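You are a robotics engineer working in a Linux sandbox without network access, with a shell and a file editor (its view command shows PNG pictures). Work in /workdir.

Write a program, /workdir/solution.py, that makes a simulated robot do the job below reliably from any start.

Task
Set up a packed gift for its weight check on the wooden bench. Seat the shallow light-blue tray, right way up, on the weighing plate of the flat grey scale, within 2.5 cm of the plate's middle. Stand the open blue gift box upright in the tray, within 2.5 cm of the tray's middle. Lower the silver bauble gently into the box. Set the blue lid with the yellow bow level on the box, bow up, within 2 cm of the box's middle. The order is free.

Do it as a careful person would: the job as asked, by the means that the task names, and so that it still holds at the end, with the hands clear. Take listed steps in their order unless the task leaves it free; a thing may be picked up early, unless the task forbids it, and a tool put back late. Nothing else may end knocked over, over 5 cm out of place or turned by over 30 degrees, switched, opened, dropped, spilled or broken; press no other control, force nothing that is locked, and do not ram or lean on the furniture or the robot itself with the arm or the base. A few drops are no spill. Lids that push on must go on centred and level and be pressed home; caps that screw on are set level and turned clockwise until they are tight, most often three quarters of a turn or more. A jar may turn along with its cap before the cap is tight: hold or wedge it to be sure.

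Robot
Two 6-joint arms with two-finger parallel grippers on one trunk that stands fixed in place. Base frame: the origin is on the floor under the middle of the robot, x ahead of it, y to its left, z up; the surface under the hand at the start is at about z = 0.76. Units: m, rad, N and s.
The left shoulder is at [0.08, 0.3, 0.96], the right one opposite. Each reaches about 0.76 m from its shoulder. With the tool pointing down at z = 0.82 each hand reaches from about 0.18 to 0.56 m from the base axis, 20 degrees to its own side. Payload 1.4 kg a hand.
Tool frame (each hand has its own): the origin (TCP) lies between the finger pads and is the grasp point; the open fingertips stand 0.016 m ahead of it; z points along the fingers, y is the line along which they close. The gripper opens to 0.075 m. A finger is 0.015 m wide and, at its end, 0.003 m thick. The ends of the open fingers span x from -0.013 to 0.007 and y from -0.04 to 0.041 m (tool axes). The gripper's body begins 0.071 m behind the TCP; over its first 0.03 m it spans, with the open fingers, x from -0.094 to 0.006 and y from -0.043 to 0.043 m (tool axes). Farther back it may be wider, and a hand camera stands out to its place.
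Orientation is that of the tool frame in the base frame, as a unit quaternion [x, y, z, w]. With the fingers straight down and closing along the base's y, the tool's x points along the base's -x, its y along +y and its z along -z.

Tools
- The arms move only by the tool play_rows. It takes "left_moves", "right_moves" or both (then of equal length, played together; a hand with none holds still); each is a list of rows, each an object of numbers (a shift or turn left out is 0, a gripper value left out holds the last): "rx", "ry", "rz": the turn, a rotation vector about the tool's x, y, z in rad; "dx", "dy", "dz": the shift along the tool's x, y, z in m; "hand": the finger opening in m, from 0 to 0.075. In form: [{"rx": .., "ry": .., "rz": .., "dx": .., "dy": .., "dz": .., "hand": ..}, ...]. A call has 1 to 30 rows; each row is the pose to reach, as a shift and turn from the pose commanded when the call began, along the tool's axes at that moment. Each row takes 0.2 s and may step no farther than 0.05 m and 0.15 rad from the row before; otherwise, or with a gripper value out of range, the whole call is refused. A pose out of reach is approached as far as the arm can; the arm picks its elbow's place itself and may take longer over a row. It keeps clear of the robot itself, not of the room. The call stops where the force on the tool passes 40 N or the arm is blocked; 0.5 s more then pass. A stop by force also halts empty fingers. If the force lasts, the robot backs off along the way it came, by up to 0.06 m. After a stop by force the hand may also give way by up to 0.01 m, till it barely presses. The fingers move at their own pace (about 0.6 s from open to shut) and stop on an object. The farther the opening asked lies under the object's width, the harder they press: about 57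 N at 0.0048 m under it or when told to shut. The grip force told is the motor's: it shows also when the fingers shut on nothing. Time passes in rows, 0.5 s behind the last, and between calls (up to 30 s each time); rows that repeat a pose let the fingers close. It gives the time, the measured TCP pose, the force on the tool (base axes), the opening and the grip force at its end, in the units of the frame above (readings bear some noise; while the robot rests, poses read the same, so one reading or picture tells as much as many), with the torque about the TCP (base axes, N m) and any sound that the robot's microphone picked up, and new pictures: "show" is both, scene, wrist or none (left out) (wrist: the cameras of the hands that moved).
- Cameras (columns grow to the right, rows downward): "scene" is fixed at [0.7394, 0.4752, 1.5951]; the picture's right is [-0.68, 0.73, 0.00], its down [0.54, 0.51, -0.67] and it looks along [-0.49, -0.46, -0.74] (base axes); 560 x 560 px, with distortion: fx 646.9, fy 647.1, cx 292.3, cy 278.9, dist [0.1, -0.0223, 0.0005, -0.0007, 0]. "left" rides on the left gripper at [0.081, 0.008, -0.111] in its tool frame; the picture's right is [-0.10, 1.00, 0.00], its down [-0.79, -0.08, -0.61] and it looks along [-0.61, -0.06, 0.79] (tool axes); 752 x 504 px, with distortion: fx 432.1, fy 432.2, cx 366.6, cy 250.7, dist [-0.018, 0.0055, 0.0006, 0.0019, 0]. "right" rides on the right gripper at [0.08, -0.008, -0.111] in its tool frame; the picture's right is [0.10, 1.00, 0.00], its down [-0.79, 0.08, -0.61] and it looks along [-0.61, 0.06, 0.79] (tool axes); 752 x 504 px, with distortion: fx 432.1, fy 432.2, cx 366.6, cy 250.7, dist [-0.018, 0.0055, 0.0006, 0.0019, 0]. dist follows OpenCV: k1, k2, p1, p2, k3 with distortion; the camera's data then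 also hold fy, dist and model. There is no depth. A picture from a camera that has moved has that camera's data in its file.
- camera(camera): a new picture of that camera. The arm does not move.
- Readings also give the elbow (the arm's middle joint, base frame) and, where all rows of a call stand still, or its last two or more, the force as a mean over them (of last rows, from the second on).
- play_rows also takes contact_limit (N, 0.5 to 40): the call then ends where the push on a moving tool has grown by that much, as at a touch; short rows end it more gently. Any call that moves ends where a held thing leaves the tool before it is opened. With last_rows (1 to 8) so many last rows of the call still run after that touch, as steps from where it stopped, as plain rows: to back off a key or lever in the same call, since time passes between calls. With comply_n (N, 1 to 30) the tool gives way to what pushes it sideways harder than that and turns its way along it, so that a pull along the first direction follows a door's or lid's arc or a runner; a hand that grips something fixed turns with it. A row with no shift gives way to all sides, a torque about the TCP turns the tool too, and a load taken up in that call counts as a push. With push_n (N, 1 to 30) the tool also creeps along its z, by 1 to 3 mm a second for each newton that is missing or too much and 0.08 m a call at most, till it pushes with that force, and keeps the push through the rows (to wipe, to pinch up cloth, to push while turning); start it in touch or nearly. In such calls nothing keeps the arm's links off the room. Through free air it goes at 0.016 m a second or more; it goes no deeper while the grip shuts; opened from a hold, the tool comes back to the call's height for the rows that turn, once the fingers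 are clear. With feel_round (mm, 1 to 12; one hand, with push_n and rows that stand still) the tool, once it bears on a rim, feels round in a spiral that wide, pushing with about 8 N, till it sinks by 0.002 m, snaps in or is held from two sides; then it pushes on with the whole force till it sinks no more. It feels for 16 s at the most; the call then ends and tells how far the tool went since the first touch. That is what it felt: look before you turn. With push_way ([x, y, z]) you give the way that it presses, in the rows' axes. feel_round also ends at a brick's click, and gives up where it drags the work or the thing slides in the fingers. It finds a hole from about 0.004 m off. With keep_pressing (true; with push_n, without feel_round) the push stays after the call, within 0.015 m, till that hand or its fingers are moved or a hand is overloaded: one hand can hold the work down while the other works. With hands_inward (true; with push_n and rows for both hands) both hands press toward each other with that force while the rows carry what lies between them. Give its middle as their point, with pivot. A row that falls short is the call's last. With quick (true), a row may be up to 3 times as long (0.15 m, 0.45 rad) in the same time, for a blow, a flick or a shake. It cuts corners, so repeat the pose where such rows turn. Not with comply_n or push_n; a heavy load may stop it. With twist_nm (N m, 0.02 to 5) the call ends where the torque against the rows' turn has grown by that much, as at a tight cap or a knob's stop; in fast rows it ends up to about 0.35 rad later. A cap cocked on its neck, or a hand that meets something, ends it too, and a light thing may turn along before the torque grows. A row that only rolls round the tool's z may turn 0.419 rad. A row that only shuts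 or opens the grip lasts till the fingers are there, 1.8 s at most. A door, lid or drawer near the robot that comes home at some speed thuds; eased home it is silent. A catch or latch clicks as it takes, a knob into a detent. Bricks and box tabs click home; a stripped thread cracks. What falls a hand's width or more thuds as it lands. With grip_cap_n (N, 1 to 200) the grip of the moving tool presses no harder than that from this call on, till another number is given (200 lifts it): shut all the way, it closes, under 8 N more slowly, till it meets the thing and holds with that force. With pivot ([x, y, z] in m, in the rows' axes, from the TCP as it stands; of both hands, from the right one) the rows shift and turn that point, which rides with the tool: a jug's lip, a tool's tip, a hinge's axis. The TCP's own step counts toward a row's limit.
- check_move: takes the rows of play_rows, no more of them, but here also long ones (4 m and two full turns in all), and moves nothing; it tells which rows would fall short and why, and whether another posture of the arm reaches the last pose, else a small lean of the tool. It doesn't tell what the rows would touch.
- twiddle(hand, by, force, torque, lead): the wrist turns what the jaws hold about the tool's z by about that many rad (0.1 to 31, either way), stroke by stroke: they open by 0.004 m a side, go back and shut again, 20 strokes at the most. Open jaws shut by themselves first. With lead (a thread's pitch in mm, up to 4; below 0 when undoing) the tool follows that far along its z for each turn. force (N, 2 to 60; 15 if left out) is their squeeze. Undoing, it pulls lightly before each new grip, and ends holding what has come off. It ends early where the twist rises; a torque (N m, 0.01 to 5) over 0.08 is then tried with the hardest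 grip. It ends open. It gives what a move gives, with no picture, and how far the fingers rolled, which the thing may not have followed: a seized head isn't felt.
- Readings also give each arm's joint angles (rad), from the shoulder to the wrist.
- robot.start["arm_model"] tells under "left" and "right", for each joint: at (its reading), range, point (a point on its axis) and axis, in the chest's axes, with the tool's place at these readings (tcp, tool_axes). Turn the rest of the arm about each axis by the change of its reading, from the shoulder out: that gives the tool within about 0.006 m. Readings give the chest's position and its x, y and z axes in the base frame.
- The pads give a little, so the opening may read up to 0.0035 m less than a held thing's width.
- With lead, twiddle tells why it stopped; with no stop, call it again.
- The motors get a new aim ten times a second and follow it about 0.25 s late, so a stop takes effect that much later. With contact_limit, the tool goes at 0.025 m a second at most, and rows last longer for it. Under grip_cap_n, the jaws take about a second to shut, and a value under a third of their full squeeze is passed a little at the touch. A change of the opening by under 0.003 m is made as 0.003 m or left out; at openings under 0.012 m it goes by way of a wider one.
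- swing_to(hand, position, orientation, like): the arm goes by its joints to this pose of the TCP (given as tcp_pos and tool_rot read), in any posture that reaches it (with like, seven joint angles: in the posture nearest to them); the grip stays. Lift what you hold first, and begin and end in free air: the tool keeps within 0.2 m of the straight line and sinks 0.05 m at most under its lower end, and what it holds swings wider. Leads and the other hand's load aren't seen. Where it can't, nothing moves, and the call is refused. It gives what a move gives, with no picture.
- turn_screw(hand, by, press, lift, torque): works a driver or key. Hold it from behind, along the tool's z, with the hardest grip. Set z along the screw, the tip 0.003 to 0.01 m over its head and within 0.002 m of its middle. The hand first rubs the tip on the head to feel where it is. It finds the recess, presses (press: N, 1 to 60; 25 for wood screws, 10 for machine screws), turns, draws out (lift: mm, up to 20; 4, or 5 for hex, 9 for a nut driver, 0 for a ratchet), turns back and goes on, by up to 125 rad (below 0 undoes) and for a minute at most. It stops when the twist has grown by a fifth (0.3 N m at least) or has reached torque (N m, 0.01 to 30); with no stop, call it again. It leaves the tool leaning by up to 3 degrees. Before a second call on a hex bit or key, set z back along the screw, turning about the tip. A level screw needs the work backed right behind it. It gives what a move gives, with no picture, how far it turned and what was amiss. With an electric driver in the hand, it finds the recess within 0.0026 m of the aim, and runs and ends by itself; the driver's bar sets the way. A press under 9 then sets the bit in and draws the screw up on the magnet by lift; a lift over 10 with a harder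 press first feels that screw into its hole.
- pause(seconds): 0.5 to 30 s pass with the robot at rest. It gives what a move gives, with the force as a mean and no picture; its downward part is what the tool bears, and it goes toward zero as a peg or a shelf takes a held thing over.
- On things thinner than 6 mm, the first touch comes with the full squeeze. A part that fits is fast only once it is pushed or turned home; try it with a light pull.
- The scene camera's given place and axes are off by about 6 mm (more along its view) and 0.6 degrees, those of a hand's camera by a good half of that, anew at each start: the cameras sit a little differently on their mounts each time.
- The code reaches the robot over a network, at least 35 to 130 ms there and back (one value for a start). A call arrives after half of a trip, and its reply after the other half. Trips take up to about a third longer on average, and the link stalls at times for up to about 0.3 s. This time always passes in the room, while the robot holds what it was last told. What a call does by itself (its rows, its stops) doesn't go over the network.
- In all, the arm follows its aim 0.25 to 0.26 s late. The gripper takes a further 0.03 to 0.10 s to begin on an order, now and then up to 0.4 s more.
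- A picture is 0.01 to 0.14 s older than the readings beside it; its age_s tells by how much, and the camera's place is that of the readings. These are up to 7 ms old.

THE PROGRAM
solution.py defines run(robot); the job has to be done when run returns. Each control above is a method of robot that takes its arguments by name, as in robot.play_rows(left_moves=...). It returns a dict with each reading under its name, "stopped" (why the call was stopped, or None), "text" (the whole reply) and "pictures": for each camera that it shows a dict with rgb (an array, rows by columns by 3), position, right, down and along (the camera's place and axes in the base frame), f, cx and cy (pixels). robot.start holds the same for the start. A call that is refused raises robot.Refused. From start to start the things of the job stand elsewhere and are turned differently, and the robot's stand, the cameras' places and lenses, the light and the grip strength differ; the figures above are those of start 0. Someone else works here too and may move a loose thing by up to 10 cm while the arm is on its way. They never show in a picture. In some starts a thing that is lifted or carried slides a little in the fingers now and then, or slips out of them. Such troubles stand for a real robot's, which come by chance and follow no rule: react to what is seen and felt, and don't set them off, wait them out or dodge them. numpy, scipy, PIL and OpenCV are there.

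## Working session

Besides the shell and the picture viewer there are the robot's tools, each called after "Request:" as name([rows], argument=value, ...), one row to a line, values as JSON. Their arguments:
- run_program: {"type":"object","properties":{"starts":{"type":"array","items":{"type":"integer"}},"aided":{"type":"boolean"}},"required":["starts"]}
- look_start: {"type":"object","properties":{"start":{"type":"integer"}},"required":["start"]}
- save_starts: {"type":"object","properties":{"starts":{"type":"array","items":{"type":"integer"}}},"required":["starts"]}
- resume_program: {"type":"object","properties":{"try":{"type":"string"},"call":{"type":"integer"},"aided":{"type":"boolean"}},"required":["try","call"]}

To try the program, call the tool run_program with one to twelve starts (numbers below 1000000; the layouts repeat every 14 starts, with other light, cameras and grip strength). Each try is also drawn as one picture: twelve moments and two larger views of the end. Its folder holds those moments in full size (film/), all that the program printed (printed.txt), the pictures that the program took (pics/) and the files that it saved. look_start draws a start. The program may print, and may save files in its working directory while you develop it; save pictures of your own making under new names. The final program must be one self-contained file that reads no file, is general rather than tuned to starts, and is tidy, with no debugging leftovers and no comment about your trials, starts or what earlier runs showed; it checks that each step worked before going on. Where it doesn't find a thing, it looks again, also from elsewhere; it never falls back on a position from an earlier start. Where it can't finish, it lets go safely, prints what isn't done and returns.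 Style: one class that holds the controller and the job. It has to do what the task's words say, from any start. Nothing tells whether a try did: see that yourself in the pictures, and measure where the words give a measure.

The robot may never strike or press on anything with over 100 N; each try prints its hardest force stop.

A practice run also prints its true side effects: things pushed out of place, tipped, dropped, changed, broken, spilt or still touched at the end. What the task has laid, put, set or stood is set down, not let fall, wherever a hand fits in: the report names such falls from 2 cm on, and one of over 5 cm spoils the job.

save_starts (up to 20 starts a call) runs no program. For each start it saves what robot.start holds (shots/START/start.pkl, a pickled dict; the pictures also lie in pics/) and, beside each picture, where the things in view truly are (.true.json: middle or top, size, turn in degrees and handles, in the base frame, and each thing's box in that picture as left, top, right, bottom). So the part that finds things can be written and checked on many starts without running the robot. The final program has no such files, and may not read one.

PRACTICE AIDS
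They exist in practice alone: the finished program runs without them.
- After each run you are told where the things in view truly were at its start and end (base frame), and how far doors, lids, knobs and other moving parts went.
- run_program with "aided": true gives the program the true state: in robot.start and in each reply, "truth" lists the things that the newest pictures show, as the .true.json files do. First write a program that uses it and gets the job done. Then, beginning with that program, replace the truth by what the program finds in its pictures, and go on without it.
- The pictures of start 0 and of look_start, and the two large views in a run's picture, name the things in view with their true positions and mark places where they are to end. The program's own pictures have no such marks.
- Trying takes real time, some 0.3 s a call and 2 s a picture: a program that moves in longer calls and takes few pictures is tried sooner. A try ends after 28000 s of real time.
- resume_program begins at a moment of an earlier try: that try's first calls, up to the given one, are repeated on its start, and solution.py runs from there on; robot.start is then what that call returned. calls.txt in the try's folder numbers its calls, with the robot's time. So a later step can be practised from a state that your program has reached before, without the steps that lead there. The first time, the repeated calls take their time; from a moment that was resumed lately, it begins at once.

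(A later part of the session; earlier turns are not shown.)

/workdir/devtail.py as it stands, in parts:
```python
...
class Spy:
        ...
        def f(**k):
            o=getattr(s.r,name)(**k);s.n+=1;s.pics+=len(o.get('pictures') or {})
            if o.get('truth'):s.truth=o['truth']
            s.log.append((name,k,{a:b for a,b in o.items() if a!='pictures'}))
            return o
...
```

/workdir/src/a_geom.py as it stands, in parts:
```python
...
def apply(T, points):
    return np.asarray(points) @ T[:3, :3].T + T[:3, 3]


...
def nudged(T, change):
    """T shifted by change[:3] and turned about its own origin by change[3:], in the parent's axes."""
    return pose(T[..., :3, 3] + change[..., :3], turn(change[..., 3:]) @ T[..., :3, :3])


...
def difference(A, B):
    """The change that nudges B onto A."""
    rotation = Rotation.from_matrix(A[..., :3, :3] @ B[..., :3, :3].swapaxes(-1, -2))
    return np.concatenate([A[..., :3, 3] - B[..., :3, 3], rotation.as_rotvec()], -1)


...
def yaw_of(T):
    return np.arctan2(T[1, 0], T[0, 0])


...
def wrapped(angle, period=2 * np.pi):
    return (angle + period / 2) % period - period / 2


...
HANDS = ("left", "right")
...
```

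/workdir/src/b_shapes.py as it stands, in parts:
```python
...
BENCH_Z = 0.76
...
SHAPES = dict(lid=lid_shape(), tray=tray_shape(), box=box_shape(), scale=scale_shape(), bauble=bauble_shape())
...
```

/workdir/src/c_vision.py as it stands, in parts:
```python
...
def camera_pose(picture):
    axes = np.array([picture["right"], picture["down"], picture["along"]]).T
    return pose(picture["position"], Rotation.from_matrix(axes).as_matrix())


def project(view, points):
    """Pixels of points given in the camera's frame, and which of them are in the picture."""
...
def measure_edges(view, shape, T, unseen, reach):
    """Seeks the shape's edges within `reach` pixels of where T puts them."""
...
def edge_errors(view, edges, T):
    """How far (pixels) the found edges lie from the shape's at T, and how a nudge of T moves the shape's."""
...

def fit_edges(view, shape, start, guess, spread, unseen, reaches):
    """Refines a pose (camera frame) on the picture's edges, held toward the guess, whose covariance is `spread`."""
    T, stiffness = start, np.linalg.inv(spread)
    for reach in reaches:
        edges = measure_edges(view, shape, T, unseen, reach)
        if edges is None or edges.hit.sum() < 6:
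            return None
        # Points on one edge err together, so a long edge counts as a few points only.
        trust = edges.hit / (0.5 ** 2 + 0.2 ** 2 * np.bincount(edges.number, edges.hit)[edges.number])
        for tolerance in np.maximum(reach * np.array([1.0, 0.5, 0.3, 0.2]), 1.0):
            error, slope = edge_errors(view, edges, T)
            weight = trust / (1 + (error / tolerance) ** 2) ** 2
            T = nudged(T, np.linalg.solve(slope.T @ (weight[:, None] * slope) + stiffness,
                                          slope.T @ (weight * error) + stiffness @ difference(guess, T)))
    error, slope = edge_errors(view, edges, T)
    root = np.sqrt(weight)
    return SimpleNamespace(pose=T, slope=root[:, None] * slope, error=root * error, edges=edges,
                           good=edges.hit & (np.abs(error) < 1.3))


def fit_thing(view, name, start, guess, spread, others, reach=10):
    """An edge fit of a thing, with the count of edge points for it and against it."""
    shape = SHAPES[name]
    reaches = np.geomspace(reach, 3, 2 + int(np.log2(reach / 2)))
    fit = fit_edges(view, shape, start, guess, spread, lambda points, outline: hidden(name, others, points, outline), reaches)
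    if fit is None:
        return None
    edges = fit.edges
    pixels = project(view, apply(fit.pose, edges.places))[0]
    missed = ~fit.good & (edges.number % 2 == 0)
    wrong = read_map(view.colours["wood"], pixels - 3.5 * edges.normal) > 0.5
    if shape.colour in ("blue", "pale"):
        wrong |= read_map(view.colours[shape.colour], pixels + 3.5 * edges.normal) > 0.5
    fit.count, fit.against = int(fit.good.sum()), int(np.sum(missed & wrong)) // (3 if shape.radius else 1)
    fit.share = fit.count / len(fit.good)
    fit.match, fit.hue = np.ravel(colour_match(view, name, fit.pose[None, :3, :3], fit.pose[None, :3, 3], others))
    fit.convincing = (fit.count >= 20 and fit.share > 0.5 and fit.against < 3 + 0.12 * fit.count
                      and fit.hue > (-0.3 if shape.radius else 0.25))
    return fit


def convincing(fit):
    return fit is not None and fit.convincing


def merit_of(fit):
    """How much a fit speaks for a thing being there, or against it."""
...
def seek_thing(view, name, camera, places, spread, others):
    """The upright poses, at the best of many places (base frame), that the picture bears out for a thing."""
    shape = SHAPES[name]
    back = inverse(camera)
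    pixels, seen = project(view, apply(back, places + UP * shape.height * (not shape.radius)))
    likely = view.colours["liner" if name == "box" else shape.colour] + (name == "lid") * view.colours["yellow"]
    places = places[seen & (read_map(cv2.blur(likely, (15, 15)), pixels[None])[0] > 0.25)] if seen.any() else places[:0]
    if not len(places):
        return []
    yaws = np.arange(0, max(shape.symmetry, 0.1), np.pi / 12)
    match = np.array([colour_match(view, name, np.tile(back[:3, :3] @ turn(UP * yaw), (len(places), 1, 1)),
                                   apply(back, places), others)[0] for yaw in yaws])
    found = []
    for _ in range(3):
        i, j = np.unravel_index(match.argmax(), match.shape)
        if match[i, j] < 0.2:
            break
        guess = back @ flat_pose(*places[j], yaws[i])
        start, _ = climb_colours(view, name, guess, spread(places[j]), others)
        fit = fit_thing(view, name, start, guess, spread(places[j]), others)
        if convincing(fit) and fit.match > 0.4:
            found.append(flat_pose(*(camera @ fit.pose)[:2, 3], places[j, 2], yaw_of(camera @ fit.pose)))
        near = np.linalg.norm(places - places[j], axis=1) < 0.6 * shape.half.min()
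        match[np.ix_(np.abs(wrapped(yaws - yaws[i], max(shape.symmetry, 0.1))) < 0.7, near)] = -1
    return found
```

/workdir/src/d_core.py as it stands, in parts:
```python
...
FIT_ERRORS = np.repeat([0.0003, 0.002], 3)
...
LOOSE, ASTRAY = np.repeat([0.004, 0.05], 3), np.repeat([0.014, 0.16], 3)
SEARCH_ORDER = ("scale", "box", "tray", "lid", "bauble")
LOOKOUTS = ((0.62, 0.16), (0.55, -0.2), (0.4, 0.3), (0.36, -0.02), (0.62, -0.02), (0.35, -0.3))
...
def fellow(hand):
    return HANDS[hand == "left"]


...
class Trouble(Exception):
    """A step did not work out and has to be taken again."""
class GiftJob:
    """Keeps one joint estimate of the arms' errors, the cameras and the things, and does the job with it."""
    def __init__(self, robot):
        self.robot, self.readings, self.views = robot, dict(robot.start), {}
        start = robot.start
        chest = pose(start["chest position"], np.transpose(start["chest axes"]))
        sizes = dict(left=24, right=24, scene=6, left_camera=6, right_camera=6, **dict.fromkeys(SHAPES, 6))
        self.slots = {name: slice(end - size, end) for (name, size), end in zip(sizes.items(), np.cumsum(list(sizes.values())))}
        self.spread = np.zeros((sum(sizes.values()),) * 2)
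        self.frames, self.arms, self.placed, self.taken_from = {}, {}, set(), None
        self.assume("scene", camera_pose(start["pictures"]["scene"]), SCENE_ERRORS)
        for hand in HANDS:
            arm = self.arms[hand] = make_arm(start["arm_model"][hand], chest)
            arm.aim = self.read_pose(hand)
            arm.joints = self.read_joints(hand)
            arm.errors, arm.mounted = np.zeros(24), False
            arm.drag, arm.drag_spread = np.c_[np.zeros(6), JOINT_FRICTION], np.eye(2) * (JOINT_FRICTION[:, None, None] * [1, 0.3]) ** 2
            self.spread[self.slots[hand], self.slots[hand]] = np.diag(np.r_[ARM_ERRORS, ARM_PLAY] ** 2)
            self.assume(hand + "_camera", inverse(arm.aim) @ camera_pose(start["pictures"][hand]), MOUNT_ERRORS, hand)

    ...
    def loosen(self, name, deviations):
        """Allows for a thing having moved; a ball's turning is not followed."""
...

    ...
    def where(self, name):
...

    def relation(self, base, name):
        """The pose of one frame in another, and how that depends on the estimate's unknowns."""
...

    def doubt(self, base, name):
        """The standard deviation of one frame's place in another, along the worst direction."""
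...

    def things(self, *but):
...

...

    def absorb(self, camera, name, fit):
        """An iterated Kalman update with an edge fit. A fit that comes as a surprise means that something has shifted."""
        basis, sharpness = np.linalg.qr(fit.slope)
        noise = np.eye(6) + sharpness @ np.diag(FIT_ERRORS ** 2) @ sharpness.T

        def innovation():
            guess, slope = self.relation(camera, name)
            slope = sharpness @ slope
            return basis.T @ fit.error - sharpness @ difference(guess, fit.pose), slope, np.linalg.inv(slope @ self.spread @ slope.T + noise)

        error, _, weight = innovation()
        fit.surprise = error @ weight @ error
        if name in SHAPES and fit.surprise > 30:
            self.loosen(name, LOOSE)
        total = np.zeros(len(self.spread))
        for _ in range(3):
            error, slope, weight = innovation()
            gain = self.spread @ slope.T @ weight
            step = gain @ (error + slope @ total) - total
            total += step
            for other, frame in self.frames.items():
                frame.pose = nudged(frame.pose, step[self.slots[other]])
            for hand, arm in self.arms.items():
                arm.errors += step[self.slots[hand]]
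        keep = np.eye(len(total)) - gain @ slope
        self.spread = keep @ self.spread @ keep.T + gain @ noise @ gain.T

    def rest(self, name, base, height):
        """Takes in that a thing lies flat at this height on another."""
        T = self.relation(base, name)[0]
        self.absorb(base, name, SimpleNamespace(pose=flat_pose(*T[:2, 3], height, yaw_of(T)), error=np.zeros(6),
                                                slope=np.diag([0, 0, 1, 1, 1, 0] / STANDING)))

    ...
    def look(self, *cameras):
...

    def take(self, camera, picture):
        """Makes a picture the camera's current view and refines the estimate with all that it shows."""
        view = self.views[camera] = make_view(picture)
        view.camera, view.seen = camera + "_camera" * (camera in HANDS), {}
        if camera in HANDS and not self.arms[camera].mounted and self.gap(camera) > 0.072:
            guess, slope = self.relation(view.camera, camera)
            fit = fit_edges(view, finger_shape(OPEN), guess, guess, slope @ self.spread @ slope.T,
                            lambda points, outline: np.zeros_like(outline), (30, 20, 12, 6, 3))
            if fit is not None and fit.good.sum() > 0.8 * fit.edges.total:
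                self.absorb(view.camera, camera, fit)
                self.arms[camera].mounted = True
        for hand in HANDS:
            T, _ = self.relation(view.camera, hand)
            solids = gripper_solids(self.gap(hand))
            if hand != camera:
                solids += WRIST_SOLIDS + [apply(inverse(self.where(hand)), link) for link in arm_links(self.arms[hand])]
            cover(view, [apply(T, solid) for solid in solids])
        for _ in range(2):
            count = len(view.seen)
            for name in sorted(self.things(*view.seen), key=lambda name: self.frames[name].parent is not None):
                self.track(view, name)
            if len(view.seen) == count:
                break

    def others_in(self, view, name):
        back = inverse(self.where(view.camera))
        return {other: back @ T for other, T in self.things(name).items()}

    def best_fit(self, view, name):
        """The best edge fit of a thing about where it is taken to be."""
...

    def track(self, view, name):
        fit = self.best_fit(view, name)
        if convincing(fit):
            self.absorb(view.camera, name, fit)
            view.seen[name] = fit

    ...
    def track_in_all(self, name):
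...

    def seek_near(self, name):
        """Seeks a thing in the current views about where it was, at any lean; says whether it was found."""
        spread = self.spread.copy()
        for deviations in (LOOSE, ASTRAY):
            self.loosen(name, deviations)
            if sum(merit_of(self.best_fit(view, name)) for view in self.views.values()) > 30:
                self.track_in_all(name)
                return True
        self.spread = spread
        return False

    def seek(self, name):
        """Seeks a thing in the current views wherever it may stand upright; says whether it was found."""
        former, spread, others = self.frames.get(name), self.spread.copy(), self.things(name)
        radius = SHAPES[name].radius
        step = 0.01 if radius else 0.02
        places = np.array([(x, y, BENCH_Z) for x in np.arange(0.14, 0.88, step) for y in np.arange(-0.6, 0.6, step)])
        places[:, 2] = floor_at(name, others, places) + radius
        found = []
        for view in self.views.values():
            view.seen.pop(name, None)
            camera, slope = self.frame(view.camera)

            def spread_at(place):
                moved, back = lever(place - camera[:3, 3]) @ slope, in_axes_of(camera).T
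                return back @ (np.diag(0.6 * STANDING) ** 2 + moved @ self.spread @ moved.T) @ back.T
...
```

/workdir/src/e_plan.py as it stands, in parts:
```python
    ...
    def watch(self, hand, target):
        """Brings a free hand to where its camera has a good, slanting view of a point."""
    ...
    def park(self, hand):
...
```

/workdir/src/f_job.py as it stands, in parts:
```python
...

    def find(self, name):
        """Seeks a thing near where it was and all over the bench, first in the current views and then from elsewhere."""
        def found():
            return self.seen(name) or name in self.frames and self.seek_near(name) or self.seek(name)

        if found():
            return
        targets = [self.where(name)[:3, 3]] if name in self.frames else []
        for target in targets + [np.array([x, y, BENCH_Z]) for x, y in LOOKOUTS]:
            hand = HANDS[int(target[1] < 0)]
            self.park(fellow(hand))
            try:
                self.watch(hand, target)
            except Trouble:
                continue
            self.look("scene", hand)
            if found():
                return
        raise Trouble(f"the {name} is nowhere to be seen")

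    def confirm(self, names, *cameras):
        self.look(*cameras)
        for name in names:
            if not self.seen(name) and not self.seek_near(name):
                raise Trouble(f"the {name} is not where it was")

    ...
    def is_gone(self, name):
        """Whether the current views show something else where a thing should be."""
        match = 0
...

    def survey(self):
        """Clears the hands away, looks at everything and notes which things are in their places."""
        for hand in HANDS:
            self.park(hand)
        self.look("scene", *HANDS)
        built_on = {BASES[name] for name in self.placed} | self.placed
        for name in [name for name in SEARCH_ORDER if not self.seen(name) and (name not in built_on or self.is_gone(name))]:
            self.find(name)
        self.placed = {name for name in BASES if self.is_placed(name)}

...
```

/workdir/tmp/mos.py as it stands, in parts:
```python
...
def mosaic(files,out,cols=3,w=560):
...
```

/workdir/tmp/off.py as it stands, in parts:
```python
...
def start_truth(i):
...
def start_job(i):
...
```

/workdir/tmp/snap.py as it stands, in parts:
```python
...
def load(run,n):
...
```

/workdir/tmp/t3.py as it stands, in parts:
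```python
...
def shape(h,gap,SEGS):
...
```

View /workdir/tmp/a.png

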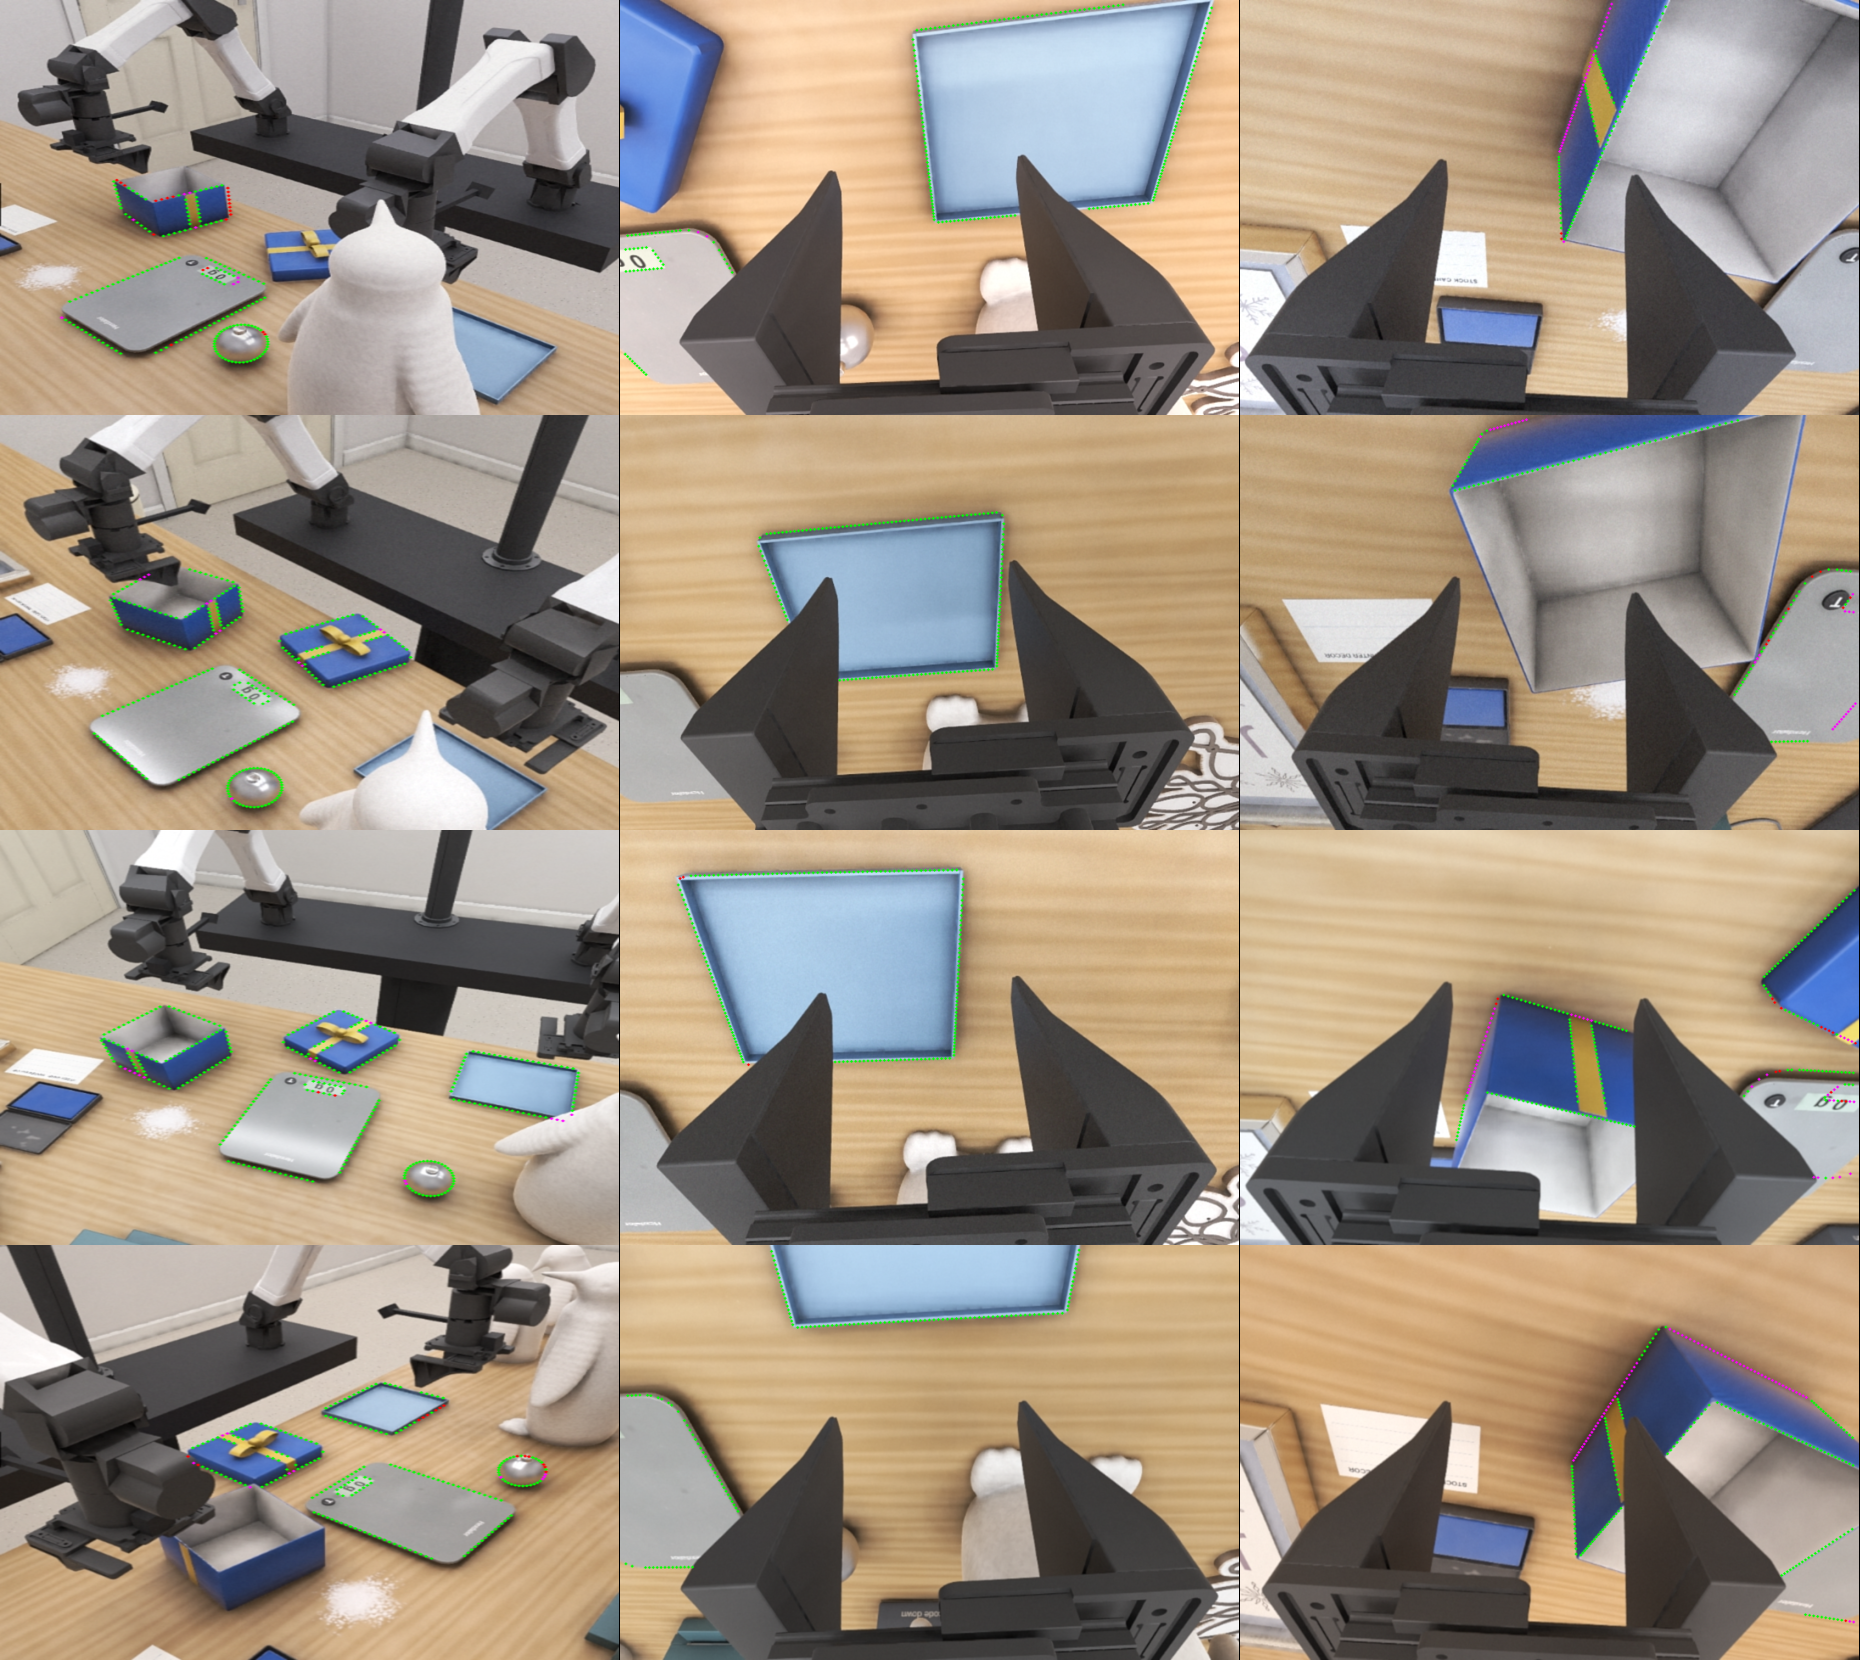

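```bash
cd /workdir; cat > tmp/t20.py <<'E'
exec(open('/workdir/tmp/off.py').read())
i=int(sys.argv[1]);TP=start_truth(i)
old=GiftJob.absorb
def ab(j,camera,name,fit):
    old(j,camera,name,fit)
    if name in SHAPES:print(camera,name,'%d/%d/%.2f/%.2f/%.2f/s%.0f'%(fit.count,fit.against,fit.share,fit.match,fit.hue,fit.surprise),' '.join('%s %s'%(n,((T-TP[n])[:3,3]*1000).round()) for n,T in j.things().items()))
GiftJob.absorb=ab
j=start_job(i)
s=pickle.load(open(f'/workdir/shots/{i}/start.pkl','rb'));print({k:v for k,v in s['pictures']['scene'].items() if k!='rgb'})
print(difference(j.where('scene'),camera_pose(s['pictures']['scene']))*1000)
E
python3 tmp/t20.py 1; python3 tmp/t20.py 9; python3 tmp/t20.py 6;  python3 tmp/t20.py 11
```

```text
scene scale 85/1/0.92/0.92/0.89/s19 scale [ 8. 39.  0.]
left_camera scale 53/0/0.96/0.39/0.91/s7 scale [10. 30.  0.]
right_camera box 100/4/0.69/0.65/0.95/s3 box [ 6. 10. -0.] scale [10. 30.  0.]
scene box 51/0/0.71/0.81/0.85/s30 box [10. 20. -8.] scale [ 8. 26.  0.]
left_camera tray 176/0/1.00/0.73/0.73/s1 tray [-0. 23.  0.] box [ 9. 20. -8.] scale [ 7. 26.  0.]
scene bauble 43/0/0.96/0.94/0.97/s37 tray [ 1. 24.  0.] box [11. 22. -8.] scale [ 8. 27.  0.] bauble [ -7.   2. -12.]
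{'position': array([0.95, 0.62, 1.41]), 'right': array([-0.66,  0.75,  0.  ]), 'down': array([ 0.41,  0.36, -0.84]), 'along': array([-0.63, -0.56, -0.54]), 'f': 614.3, 'cx': 292.3, 'cy': 278.9, 'fy': 614.5, 'dist': array([ 0.1 , -0.02,  0.  , -0.  ,  0.  ]), 'model': 'radial', 'age_s': 0.039}
[ -6.23 -13.63  -3.77  31.74   6.25   9.79]
right_camera box 224/7/0.85/0.66/0.82/s1 box [ 5. -4.  0.]
scene box 46/0/0.94/0.91/0.97/s1 box [ 0. -5.  0.]
scene tray 71/0/1.00/0.68/0.60/s18 tray [-16.  -7.  -0.] box [-4. -2.  0.]
left_camera tray 84/0/1.00/0.32/0.54/s2 tray [-13.  -4.  -0.] box [-3.  0.  0.]
scene lid 40/1/0.74/0.63/0.67/s3 lid [-7. -4.  0.] tray [-12.  -4.  -0.] box [-2.  0.  0.]
right_camera lid 41/0/0.89/0.07/0.80/s14 lid [-6. -4.  0.] tray [-11.  -5.  -0.] box [-3. -3. -0.]
{'position': array([0.83, 0.81, 1.41]), 'right': array([-0.84,  0.55,  0.  ]), 'down': array([ 0.29,  0.44, -0.85]), 'along': array([-0.47, -0.71, -0.53]), 'f': 573.7, 'cx': 292.3, 'cy': 278.9, 'fy': 573.8, 'dist': array([ 0.1 , -0.02,  0.  , -0.  ,  0.  ]), 'model': 'radial', 'age_s': 0.055}
[ 5.47  3.52 10.64 13.12  6.69  1.69]
scene scale 54/0/0.95/0.86/0.90/s1 scale [12.  1.  0.]
left_camera scale 60/0/1.00/0.34/0.95/s1 scale [6. 1. 0.]
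right_camera box 138/7/0.80/0.73/0.91/s1 box [-2.  1. -0.] scale [6. 1. 0.]
scene box 52/2/0.90/0.76/0.81/s1 box [ 2.  1. -0.] scale [2. 1. 0.]
left_camera tray 124/0/1.00/0.25/0.35/s1 tray [ 1.  0. -0.] box [ 2.  1. -0.] scale [2. 1. 0.]
scene tray 30/0/1.00/0.44/0.84/s3 tray [-0. -1. -0.] box [ 2.  1. -0.] scale [1. 1. 0.]
scene lid 35/2/0.76/0.88/0.90/s1 lid [ 1. -0. -0.] tray [-0. -1. -0.] box [ 2.  0. -0.] scale [1. 1. 0.]
right_camera lid 64/0/0.82/0.16/0.93/s2 lid [1. 0. 0.] tray [-0. -1. -0.] box [ 2.  0. -0.] scale [1. 1. 0.]
scene bauble 24/0/0.67/0.70/0.76/s2 lid [ 1. -0.  0.] tray [ 0. -1. -0.] box [ 2. -0. -0.] scale [1. 1. 0.] bauble [ 293. -470.   -0.]
{'position': array([0.68, 0.96, 2.21]), 'right': array([-0.97,  0.25,  0.  ]), 'down': array([ 0.2 ,  0.77, -0.61]), 'along': array([-0.15, -0.59, -0.79]), 'f': 763.3, 'cx': 292.3, 'cy': 278.9, 'fy': 763.5, 'dist': array([ 0.1 , -0.02,  0.  , -0.  ,  0.  ]), 'model': 'radial', 'age_s': 0.029}
[-0.31 -0.42  2.24  7.09  6.15 -1.42]
scene scale 71/0/0.95/0.89/0.93/s23 scale [38.  0.  0.]
right_camera scale 62/0/1.00/0.47/0.95/s11 scale [24. -0.  0.]
left_camera scale 24/0/0.92/0.33/0.90/s4 scale [18. -1.  0.]
scene box 69/2/0.66/0.83/0.82/s24 box [11. -3. -0.] scale [21. -8.  0.]
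right_camera box 44/2/0.86/0.10/0.88/s51 box [18. -6. -2.] scale [20. -8.  0.]
left_camera tray 116/0/1.00/0.48/0.72/s1 tray [18. -7.  0.] box [18. -6. -2.] scale [21. -8.  0.]
scene tray 33/0/0.73/0.58/0.56/s30 tray [ 18. -10.  -6.] box [18. -4. -2.] scale [20. -6.  0.]
scene lid 53/2/0.93/0.70/0.69/s11 lid [19. -7. -0.] tray [15. -9. -4.] box [16. -4. -2.] scale [18. -5.  0.]
right_camera lid 27/0/1.00/0.08/0.85/s3 lid [18. -5. -0.] tray [15. -7. -4.] box [16. -3. -1.] scale [18. -5.  0.]
scene bauble 31/1/0.86/0.98/0.97/s11 lid [19. -5. -0.] tray [15. -7. -4.] box [17. -2. -1.] scale [18. -4.  0.] bauble [12. -5. -0.]
{'position': array([ 0.9 , -0.35,  1.6 ]), 'right': array([0.61, 0.79, 0.  ]), 'down': array([ 0.63, -0.49, -0.6 ]), 'along': array([-0.48,  0.37, -0.8 ]), 'f': 516.6, 'cx': 292.3, 'cy': 278.9, 'fy': 516.8, 'dist': array([ 0.1 , -0.02,  0.  , -0.  ,  0.  ]), 'model': 'radial', 'age_s': 0.045}
[-13.1    2.69  -1.82  -7.14 -22.29   3.06]
```

```bash
cd /workdir; python3 - <<'E'
p='/workdir/src/c_vision.py';s=open(p).read()
a=s.index("def fit_edges(");b=s.index("def fit_thing(")
s=s[:a]+'''def weighed(edges, weight, error, slope):
    """Errors and slopes scaled to unit noise, allowing for a blur that swells or shrinks the whole outline."""
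    root = np.sqrt(weight)
    rows, swell = root[:, None] * np.c_[error, slope], 0.5 * root * (edges.number % 2 == 0)
    size = swell @ swell + 1e-9
    rows -= np.outer(swell, swell @ rows) * (1 - (1 + size) ** -0.5) / size
    return rows[:, 0], rows[:, 1:]


def fit_edges(view, shape, start, guess, spread, unseen, reaches):
    """Refines a pose (camera frame) on the picture's edges, held toward the guess, whose covariance is `spread`."""
    T, stiffness = start, np.linalg.inv(spread)
    for reach in reaches:
        edges = measure_edges(view, shape, T, unseen, reach)
        if edges is None or edges.hit.sum() < 6:
            return None
        # Points on one edge err together, so a long edge counts as a few points only.
        trust = edges.hit / (0.5 ** 2 + 0.25 ** 2 * np.bincount(edges.number, edges.hit)[edges.number])
        for tolerance in np.maximum(reach * np.array([1.0, 0.5, 0.3, 0.2]), 1.0):
            error, slope = edge_errors(view, edges, T)
            weight = trust / (1 + (error / tolerance) ** 2) ** 2
            error, slope = weighed(edges, weight, error, slope)
            T = nudged(T, np.linalg.solve(slope.T @ slope + stiffness, slope.T @ error + stiffness @ difference(guess, T)))
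    error, slope = edge_errors(view, edges, T)
    good = edges.hit & (np.abs(error) < 1.5)
    error, slope = weighed(edges, weight, error, slope)
    return SimpleNamespace(pose=T, slope=slope, error=error, edges=edges, good=good)


'''+s[b:]
s=s.replace('''                      and fit.hue > (-0.3 if shape.radius else 0.25))
''','''                      and fit.hue > (-0.3 if shape.radius else 0.25))
    fit.strong = fit.convincing and fit.count * fit.share ** 2 + 30 * fit.match > (35 if shape.radius else 45)
''')
s=s.replace("if convincing(fit) and fit.match > 0.4:","if convincing(fit) and fit.strong and fit.match > 0.35:")
open(p,'w').write(s)

p='/workdir/src/d_core.py';s=open(p).read()
a=s.index("    def absorb(");b=s.index("    def rest(")
s=s[:a]+'''    def innovation(self, camera, name, fit):
        """What a fit adds to the estimate: its error, that error's slope in the unknowns, its noise and its weight."""
        basis, sharpness = np.linalg.qr(fit.slope)
        guess, slope = self.relation(camera, name)
        slope, noise = sharpness @ slope, np.eye(6) + sharpness @ np.diag(FIT_ERRORS ** 2) @ sharpness.T
        error = basis.T @ fit.error - sharpness @ difference(guess, fit.pose)
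        return error, slope, noise, np.linalg.inv(slope @ self.spread @ slope.T + noise)

    def absorb(self, camera, name, fit):
        """An iterated Kalman update with an edge fit."""
        total = np.zeros(len(self.spread))
        for _ in range(3):
            error, slope, noise, weight = self.innovation(camera, name, fit)
            gain = self.spread @ slope.T @ weight
            step = gain @ (error + slope @ total) - total
            total += step
            for other, frame in self.frames.items():
                frame.pose = nudged(frame.pose, step[self.slots[other]])
            for hand, arm in self.arms.items():
                arm.errors += step[self.slots[hand]]
        keep = np.eye(len(total)) - gain @ slope
        self.spread = keep @ self.spread @ keep.T + gain @ noise @ gain.T

'''+s[b:]
a=s.index("        for _ in range(2):\n            count = len(view.seen)");b=s.index("    def others_in(")
s=s[:a]+'''        self.track([view], self.things())

'''+s[b:]
a=s.index("    def track(");b=s.index("    def seek_near(")
s=s[:a]+'''    def track(self, views, names):
        """Takes in the fits of these things, the best first. A weak fit counts only where it was to be expected."""
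        pairs = [(view, name) for view in views for name in names if name not in view.seen]
        merits = [merit_of(self.best_fit(view, name)) for view, name in pairs] if len(pairs) > 1 else [0] * len(pairs)
        for view, name in (pairs[i] for i in np.argsort(merits)[::-1]):
            fit = self.best_fit(view, name)
            if not convincing(fit):
                continue
            error, _, _, weight = self.innovation(view.camera, name, fit)
            fit.surprise = error @ weight @ error
            if fit.strong and fit.surprise > 30:
                self.loosen(name, LOOSE)
            if fit.strong or fit.surprise < 20 and self.doubt(view.camera, name) < 0.007:
                self.absorb(view.camera, name, fit)
                view.seen[name] = fit
                if fit.strong and view.camera != "scene":
                    self.vouched.add(name)

    def seen(self, name):
        return any(name in view.seen for view in self.views.values())

'''+s[b:]
a=s.index("    def seek_near(");b=s.index("    def seek(self")
s=s[:a]+'''    def seek_near(self, name):
        """Seeks a thing in the current views about where it was, at any lean; says whether it was found."""
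        spread = self.spread.copy()
        for deviations in (LOOSE, ASTRAY):
            self.loosen(name, deviations)
            self.track(self.views.values(), [name])
            if self.seen(name):
                return True
        self.spread = spread
        return False

'''+s[b:]
s=s.replace('''            self.track_in_all(name)
            return True
        self.spread = spread
        self.frames.pop''','''            self.vouched.discard(name)
            self.track(self.views.values(), [name])
            return True
        self.spread = spread
        self.frames.pop''')
s=s.replace("self.frames, self.arms, self.placed, self.taken_from = {}, {}, set(), None","self.frames, self.arms, self.vouched, self.placed, self.taken_from = {}, {}, set(), set(), None")
s=s.replace('''        places[:, 2] = floor_at''','''        places = places[np.min([np.linalg.norm(places - arm.points[0], axis=1) for arm in self.arms.values()], axis=0) < 0.78]
        places[:, 2] = floor_at''')
open(p,'w').write(s)

p='/workdir/src/f_job.py';s=open(p).read()
a=s.index("    def find(");b=s.index("    def confirm(")
s=s[:a]+'''    def find(self, name):
        """Seeks a thing in the current views and then from elsewhere, till a hand's camera has vouched for it."""
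        def found():
            return (self.seen(name) or name in self.frames and self.seek_near(name) or self.seek(name)) and name in self.vouched

        if found():
            return
        targets = [self.where(name)[:3, 3]] if name in self.frames else []
        for target in targets + [np.array([x, y, BENCH_Z]) for x, y in LOOKOUTS]:
            hand = HANDS[int(target[1] < 0)]
            self.park(fellow(hand))
            try:
                self.watch(hand, target)
            except Trouble:
                continue
            self.look(hand)
            if found():
                return
        raise Trouble(f"the {name} is nowhere to be seen")

'''+s[b:]
s=s.replace('''        for name in [name for name in SEARCH_ORDER if not self.seen(name) and (name not in built_on or self.is_gone(name))]:
            self.find(name)
''','''        lost = [name for name in SEARCH_ORDER if not self.seen(name) and (name not in built_on or self.is_gone(name))]
        for name in lost:
            _ = name in self.frames and self.seek_near(name) or self.seek(name)
        for name in [name for name in SEARCH_ORDER if name in lost and not self.seen(name) or name not in self.vouched]:
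            self.find(name)
''')
open(p,'w').write(s)
E
cat > tmp/t11.py <<'E'
exec(open('/workdir/tmp/off.py').read())
for i in range(int(sys.argv[1]),int(sys.argv[2])):
    t=time.time();j=start_job(i);j.track(j.views.values(),j.things());TP=start_truth(i);out=''
    for n in SHAPES:
        if n in j.frames:
            T=j.where(n);out+=' %s %s %.0f %s|'%(n[:3],((T-TP[n])[:2,3]*1000).round().astype(int),np.degrees(wrapped(yaw_of(T)-yaw_of(TP[n]),SHAPES[n].symmetry or 1e-3)),''.join((c[0].upper() if v.seen[n].strong else c[0])+('%.0f'%v.seen[n].surprise if v.seen[n].surprise>15 else '') for c,v in j.views.items() if n in v.seen))
        else:out+=' %s MISSING|'%n
    print(i,'%.1f'%(time.time()-t),''.join(str(int(a.mounted)) for a in j.arms.values()),out)
E
python3 tmp/t11.py 0 30 > tmp/o1.txt & python3 tmp/t11.py 30 60 > tmp/o2.txt; wait; cat tmp/o1.txt tmp/o2.txt
```

```text
0 4.1 11  lid MISSING| tra [-10   0] 0 SL| box [-4  0] -0 S| sca [-6  0] 0 SR| bau [-5  0] -0 S|
1 3.9 11  lid MISSING| tra [-7 -5] 0 sL| box [-4 -3] 0 SR| sca [-6 -4] 0 SLr| bau [-6 -4] -0 S|
2 4.1 11  lid [2 0] -0 S| tra [-2 -1] -1 L| box [3 0] 1 SR| sca [2 0] 0 SR| bau [3 0] -0 S|
3 4.9 11  lid [ 4 -5] -1 Sr| tra [ 5 -4] -0 SL| box [ 3 -6] -1 SR| sca [ 4 -7] -1 SR| bau [ 6 -8] -0 S|
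4 4.0 11  lid [ 2 -7] 0 SL| tra [ 2 -7] -0 SL| box [ 1 -7] -0 SR| sca [ 2 -7] -0 SR| bau [ 3 -8] -0 S|
5 4.6 11  lid [9 0] -0 SL| tra [10 -1] -0 SL| box [6 3] -0 SR| sca [8 0] -0 S15Lr| bau [ 6 -1] 0 S|
6 4.1 10  lid [ 2 -1] 1 Sr| tray MISSING| box [ 2 -1] 0 SR| sca [2 0] 0 SLr| bau [ 293 -472] 0 |
7 4.1 11  lid [4 0] -0 Sl| tra [5 1] -0 SL| box [ 1 -2] -0 SR| sca [ 3 -1] -0 SLr| bau [ 5 -2] -0 S|
8 3.6 11  lid [7 3] 0 S| tra [6 3] 0 SL| box [7 3] -1 SR| sca [7 2] -0 SL| bau [7 2] 0 S|
9 2.3 11  lid MISSING| tra [ 1 -7] -0 SL| box [ 2 -2] -0 SR| scale MISSING| bauble MISSING|
10 4.4 11  lid [12  5] -1 Sr18| tra [13  0] -1 SL| box [6 5] -1 S18R| sca [11  2] -1 S26R| bau [7 0] -0 S|
11 3.8 11  lid [11  1] 0 Sr| tra [9 0] 1 SL| box [6 3] 0 Sr20| sca [11  2] -0 S21lR| bau [6 1] 0 S|
12 4.5 11  lid [10  5] -0 S| tra [9 0] 0 SL| box [6 6] -0 S18R| sca [9 4] 0 S18l| bau [4 1] 0 S|
13 3.7 11  lid [  2 -14] -1 Sl19| tray MISSING| box [ 0 -8] -0 SR| sca [  1 -18] -0 SL| bau [ -5 -19] 0 S|
14 3.6 11  lid [-9  2] -0 Sl| tra [-10   2] 0 SL| box [-8  3] -0 S| sca [-9  3] 0 SL| bau [-9  3] 0 S|
15 3.8 11  lid [-9 -3] -0 SL| tra [-8 -3] 0 sL| box [-8 -3] 0 SR| sca [-8 -3] 0 SL| bau [-8 -3] -0 S|
16 3.5 11  lid MISSING| tra [-3 -1] -1 L| box [ 0 -4] 1 SR| sca [-1 -3] 0 SR| bau [-1 -2] -0 S|
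17 4.8 11  lid [-4  3] -0 Sr| tra [1 0] 0 L| box [-2  3] -0 SR| sca [-3  3] 0 SR| bau [-3  4] -0 S|
18 3.5 10  lid [ 0 -5] 1 SL| tra [-2 -4] 0 SL| box [ 2 -4] 0 SR| sca [ 1 -4] 0 SlR| bau [ 1 -3] 0 S|
19 5.3 11  lid [ 5 -8] -0 SL20| tra [ 6 -9] -0 sL| box [ 5 -6] 0 SR| sca [  4 -10] -1 S39L| bau [ 5 -8] 0 S|
20 3.9 11  lid [2 1] 0 SR| tra [3 3] -0 SL| box [1 1] 0 SR| sca [2 1] -0 SLr| bau [3 2] -0 S|
21 4.3 11  lid [ 4 -5] -0 S| tra [ 4 -6] -0 SL| box [ 1 -4] -0 SR| sca [ 3 -7] -0 SL| bau [ 3 -8] -0 S|
22 4.0 11  lid [-8 10] -0 S| tra [-10  10] 0 SL| box [-10   9] -1 SR| sca [-9  9] -0 SL| bau [-8  8] -0 S|
23 4.1 11  lid [6 0] -0 Sr| tra [ 6 -1] -1 SL| box [3 0] -0 SR| sca [ 6 -2] -0 SR| bau [ 8 -3] 0 S|
24 4.0 11  lid [-6  3] -0 Sr| tra [-6  3] -0 SL| box [-5  3] 0 SR| sca [-6  4] 0 SR| bau [-5  4] 0 S|
25 4.1 11  lid MISSING| tra [ 19 -11] 1 SL| box [5 3] -0 S| sca [14 -3] -0 S28R| bau [ 6 -5] 0 S|
26 4.6 11  lid [2 1] -1 S| tra [4 2] -0 SL| box [1 0] -0 SR| sca [2 1] -0 Sr| bau [3 0] -0 S|
27 3.8 11  lid [ 0 -1] -1 Sl| tray MISSING| box [ 0 -1] -0 SR| sca [ 1 -1] -0 SL| bau [ 1 -2] -0 S|
28 4.2 11  lid [-2  6] -1 Sl| tra [1 7] -1 SL| box [-2  3] -1 S| sca [-3  3] -1 SL| bau [-2  1] -0 S|
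29 3.6 11  lid [-2 -2] 0 SL| tray MISSING| box [ 1 -2] 1 SR| sca [-1  0] 1 SLR| bau [-2  1] 0 S|
30 3.4 11  lid [ 5 -3] 0 S| tray MISSING| box [ 8 -3] 1 SR| sca [ 6 -1] 1 SR| bau [5 0] -0 S|
31 5.6 11  lid [22 -1] 0 S| tra [18 -3] 1 SL| box [-2 -2] 89 R| sca [20  2] 1 S23L| bau [14  0] -0 S|
32 3.7 11  lid [13  1] 1 SL| tra [11  1] 0 SL| box [13  0] -0 SR| sca [13  2] 0 SlR| bau [14  1] -0 S|
33 4.9 11  lid [ 3 -2] -0 SL| tra [ 3 -2] -0 SL| box [ 2 -3] 0 SR| sca [ 3 -3] -0 SLr| bau [ 4 -3] -0 S|
34 4.4 11  lid [8 7] 0 SR16| tra [7 1] 0 S22L| box [7 8] 0 SR| sca [8 4] 0 SL| bau [5 1] -0 S|
35 3.4 11  lid MISSING| tra [2 2] -0 SL| box [-1  2] -0 SR| sca [1 0] -0 SL| bau [ 1 -1] -0 S|
36 3.7 11  lid [-6  3] 0 S| tra [-6  3] -0 SL| box [12 -4] -6 R| sca [-6  1] -0 SL| bau [-5  0] 0 S|
37 3.5 11  lid [ 2 -3] 0 Sr| tra [ 3 -5] -0 SL| box [ 1 -2] -0 SR| sca [ 3 -4] -0 Sr| bau [ 4 -4] 0 S|
38 4.3 11  lid [ 3 -4] -0 SR| tra [ 2 -4] -0 SL| box [ 3 -4] -0 SR| sca [ 2 -4] 0 SR| bau [ 3 -4] 0 S|
39 3.0 11  lid [ 5 -7] 0 Sr| tra [  5 -10] 0 SL| box MISSING| sca [ 4 -9] -0 S20lR| bau [ -1 -11] -0 S|
40 3.7 11  lid [0 0] -0 S| tra [0 1] 0 SL| box [1 0] -0 SR| sca [0 1] 0 SLR| bau [1 1] -0 S|
41 3.8 11  lid [-2 -2] -1 Sl| tra [-4 -2] 1 SL| box [-2 -3] -0 SR| sca [-2 -2] 0 SL| bau [-1 -2] 0 S|
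42 3.6 11  lid [ 1 -2] -1 S| tray MISSING| box [-1 -1] -1 S| sca [ 0 -3] -0 SL| bau [ 1 -4] -0 S|
43 4.9 11  lid [ 4 12] -0 Sl| tra [ 2 11] 1 s19L| box [ 6 15] -0 SR| sca [ 5 15] 1 S18Lr| bau [ 3 10] -0 S|
44 4.3 11  lid [3 5] -0 S| tra [-3 -2] -1 L| box [4 4] 0 SR| sca [3 5] 0 S| bau [4 6] -0 S|
45 4.9 11  lid [5 0] -1 Sr| tra [ 8 -2] 0 SL| box [2 1] -1 S18R| sca [ 6 -2] -1 S16lR| bau [ 4 -3] -0 S|
46 3.9 11  lid [-1 -1] -0 SL| tra [ 0 -2] -0 SL| box [-3 -3] -1 SR| sca [-2 -3] -0 SlR| bau [ 1 -4] 0 S|
47 4.7 11  lid [ 1 -2] -0 SL| tra [ 0 -2] -0 SL| box [ 0 -3] -0 SR| sca [ 1 -4] -0 SL| bau [ 2 -4] -0 S|
48 3.8 11  lid [ 5 -1] 0 SR| tray MISSING| box [ 4 -2] 0 SR| sca [ 6 -2] -0 SLr| bau [ 6 -1] 0 S|
49 3.6 11  lid MISSING| tra [-3  2] 0 SL| box [-2  1] -0 SR| sca [-1  1] -0 SLr| bau [0 1] -0 S|
50 4.0 11  lid [3 6] 1 S| tra [1 5] 1 SL| box [2 8] -1 SR| sca [3 6] 0 SL| bau [-1  5] -0 S|
51 4.2 11  lid [-9  3] 0 S| tray MISSING| box [-9  2] 0 SR| sca [-9  2] 0 SR| bau [-8  2] 0 S|
52 5.3 11  lid [ 1 -2] -0 Sr| tra [-8 -3] -5 L| box [ 1 -3] -0 SR| sca [ 0 -3] -0 SR| bau [ 1 -3] 0 S|
53 2.9 11  lid [-3  2] 0 Sr| tra [-5  3] 0 SL| box MISSING| sca [-3  3] -0 SlR| bau [-3  2] -0 S|
54 4.5 11  lid [-4  4] -0 S| tra [-5  3] 0 SL| box [-4  3] -0 SR| sca [-5  3] 0 SLR| bau [-4  2] -0 S|
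55 3.7 11  lid [ 0 -1] -1 Sl| tray MISSING| box [ 0 -1] -1 SR| sca [ 0 -1] -0 SL| bau [ 0 -2] -0 S|
56 4.5 11  lid [-4 -9] -0 S| tra [-7 -9] 0 SL| box [-3 -7] -0 S| sca [-4 -7] 0 S| bau [-5 -8] 0 S|
57 4.5 11  lid MISSING| tra [4 1] -0 SL| box [1 2] -0 SR| sca [2 1] 0 SL| bau [3 0] -0 S|
58 4.5 11  lid [13 -6] -0 S| tra [-2 -1] -1 L| box [12 -4] 1 SR| sca [14 -5] 0 S| bau [ 9 -6] -0 S|
59 3.9 11  lid [-6  0] -1 Sr| tra [-4  2] -0 SL| box [-6  0] -1 SR| sca [-5  0] -0 SlR| bau [-3  0] 0 S|
```

```bash
cd /workdir; cat > tmp/t21.py <<'E'
__name__='x';exec(open('/workdir/tmp/snap.py').read())
ims=[];n=sys.argv[1]
for i in map(int,sys.argv[2:]):
    j=start_job(i);v=j.views['scene'];f=v.seen.get(n) or j.best_fit(v,n);sc=5
    im=cv2.resize(v.rgb[:,:,::-1],None,fx=sc,fy=sc,interpolation=cv2.INTER_CUBIC)
    px=project(v,apply(f.pose,f.edges.places))[0]
    for t,h,g,u in zip(px,f.edges.hit,f.good,f.edges.target):
        cv2.circle(im,tuple(((t+0.5)*sc*16-8).astype(int)),32,(0,255,0) if g else (0,0,255) if h else (255,0,255),-1,cv2.LINE_AA,4)
        if h:cv2.circle(im,tuple(((u+0.5)*sc*16-8).astype(int)),20,(255,0,0),-1,cv2.LINE_AA,4)
    c=(px.min(0)+px.max(0))/2*sc;x,y=int(np.clip(c[0]-450,0,im.shape[1]-900)),int(np.clip(c[1]-350,0,im.shape[0]-700));ims.append(im[y:y+700,x:x+900])
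mosaic(ims,'/workdir/tmp/a.png',2,800)
E
python3 tmp/t21.py scale 10 19 25 31
```

```text
(no output)
```

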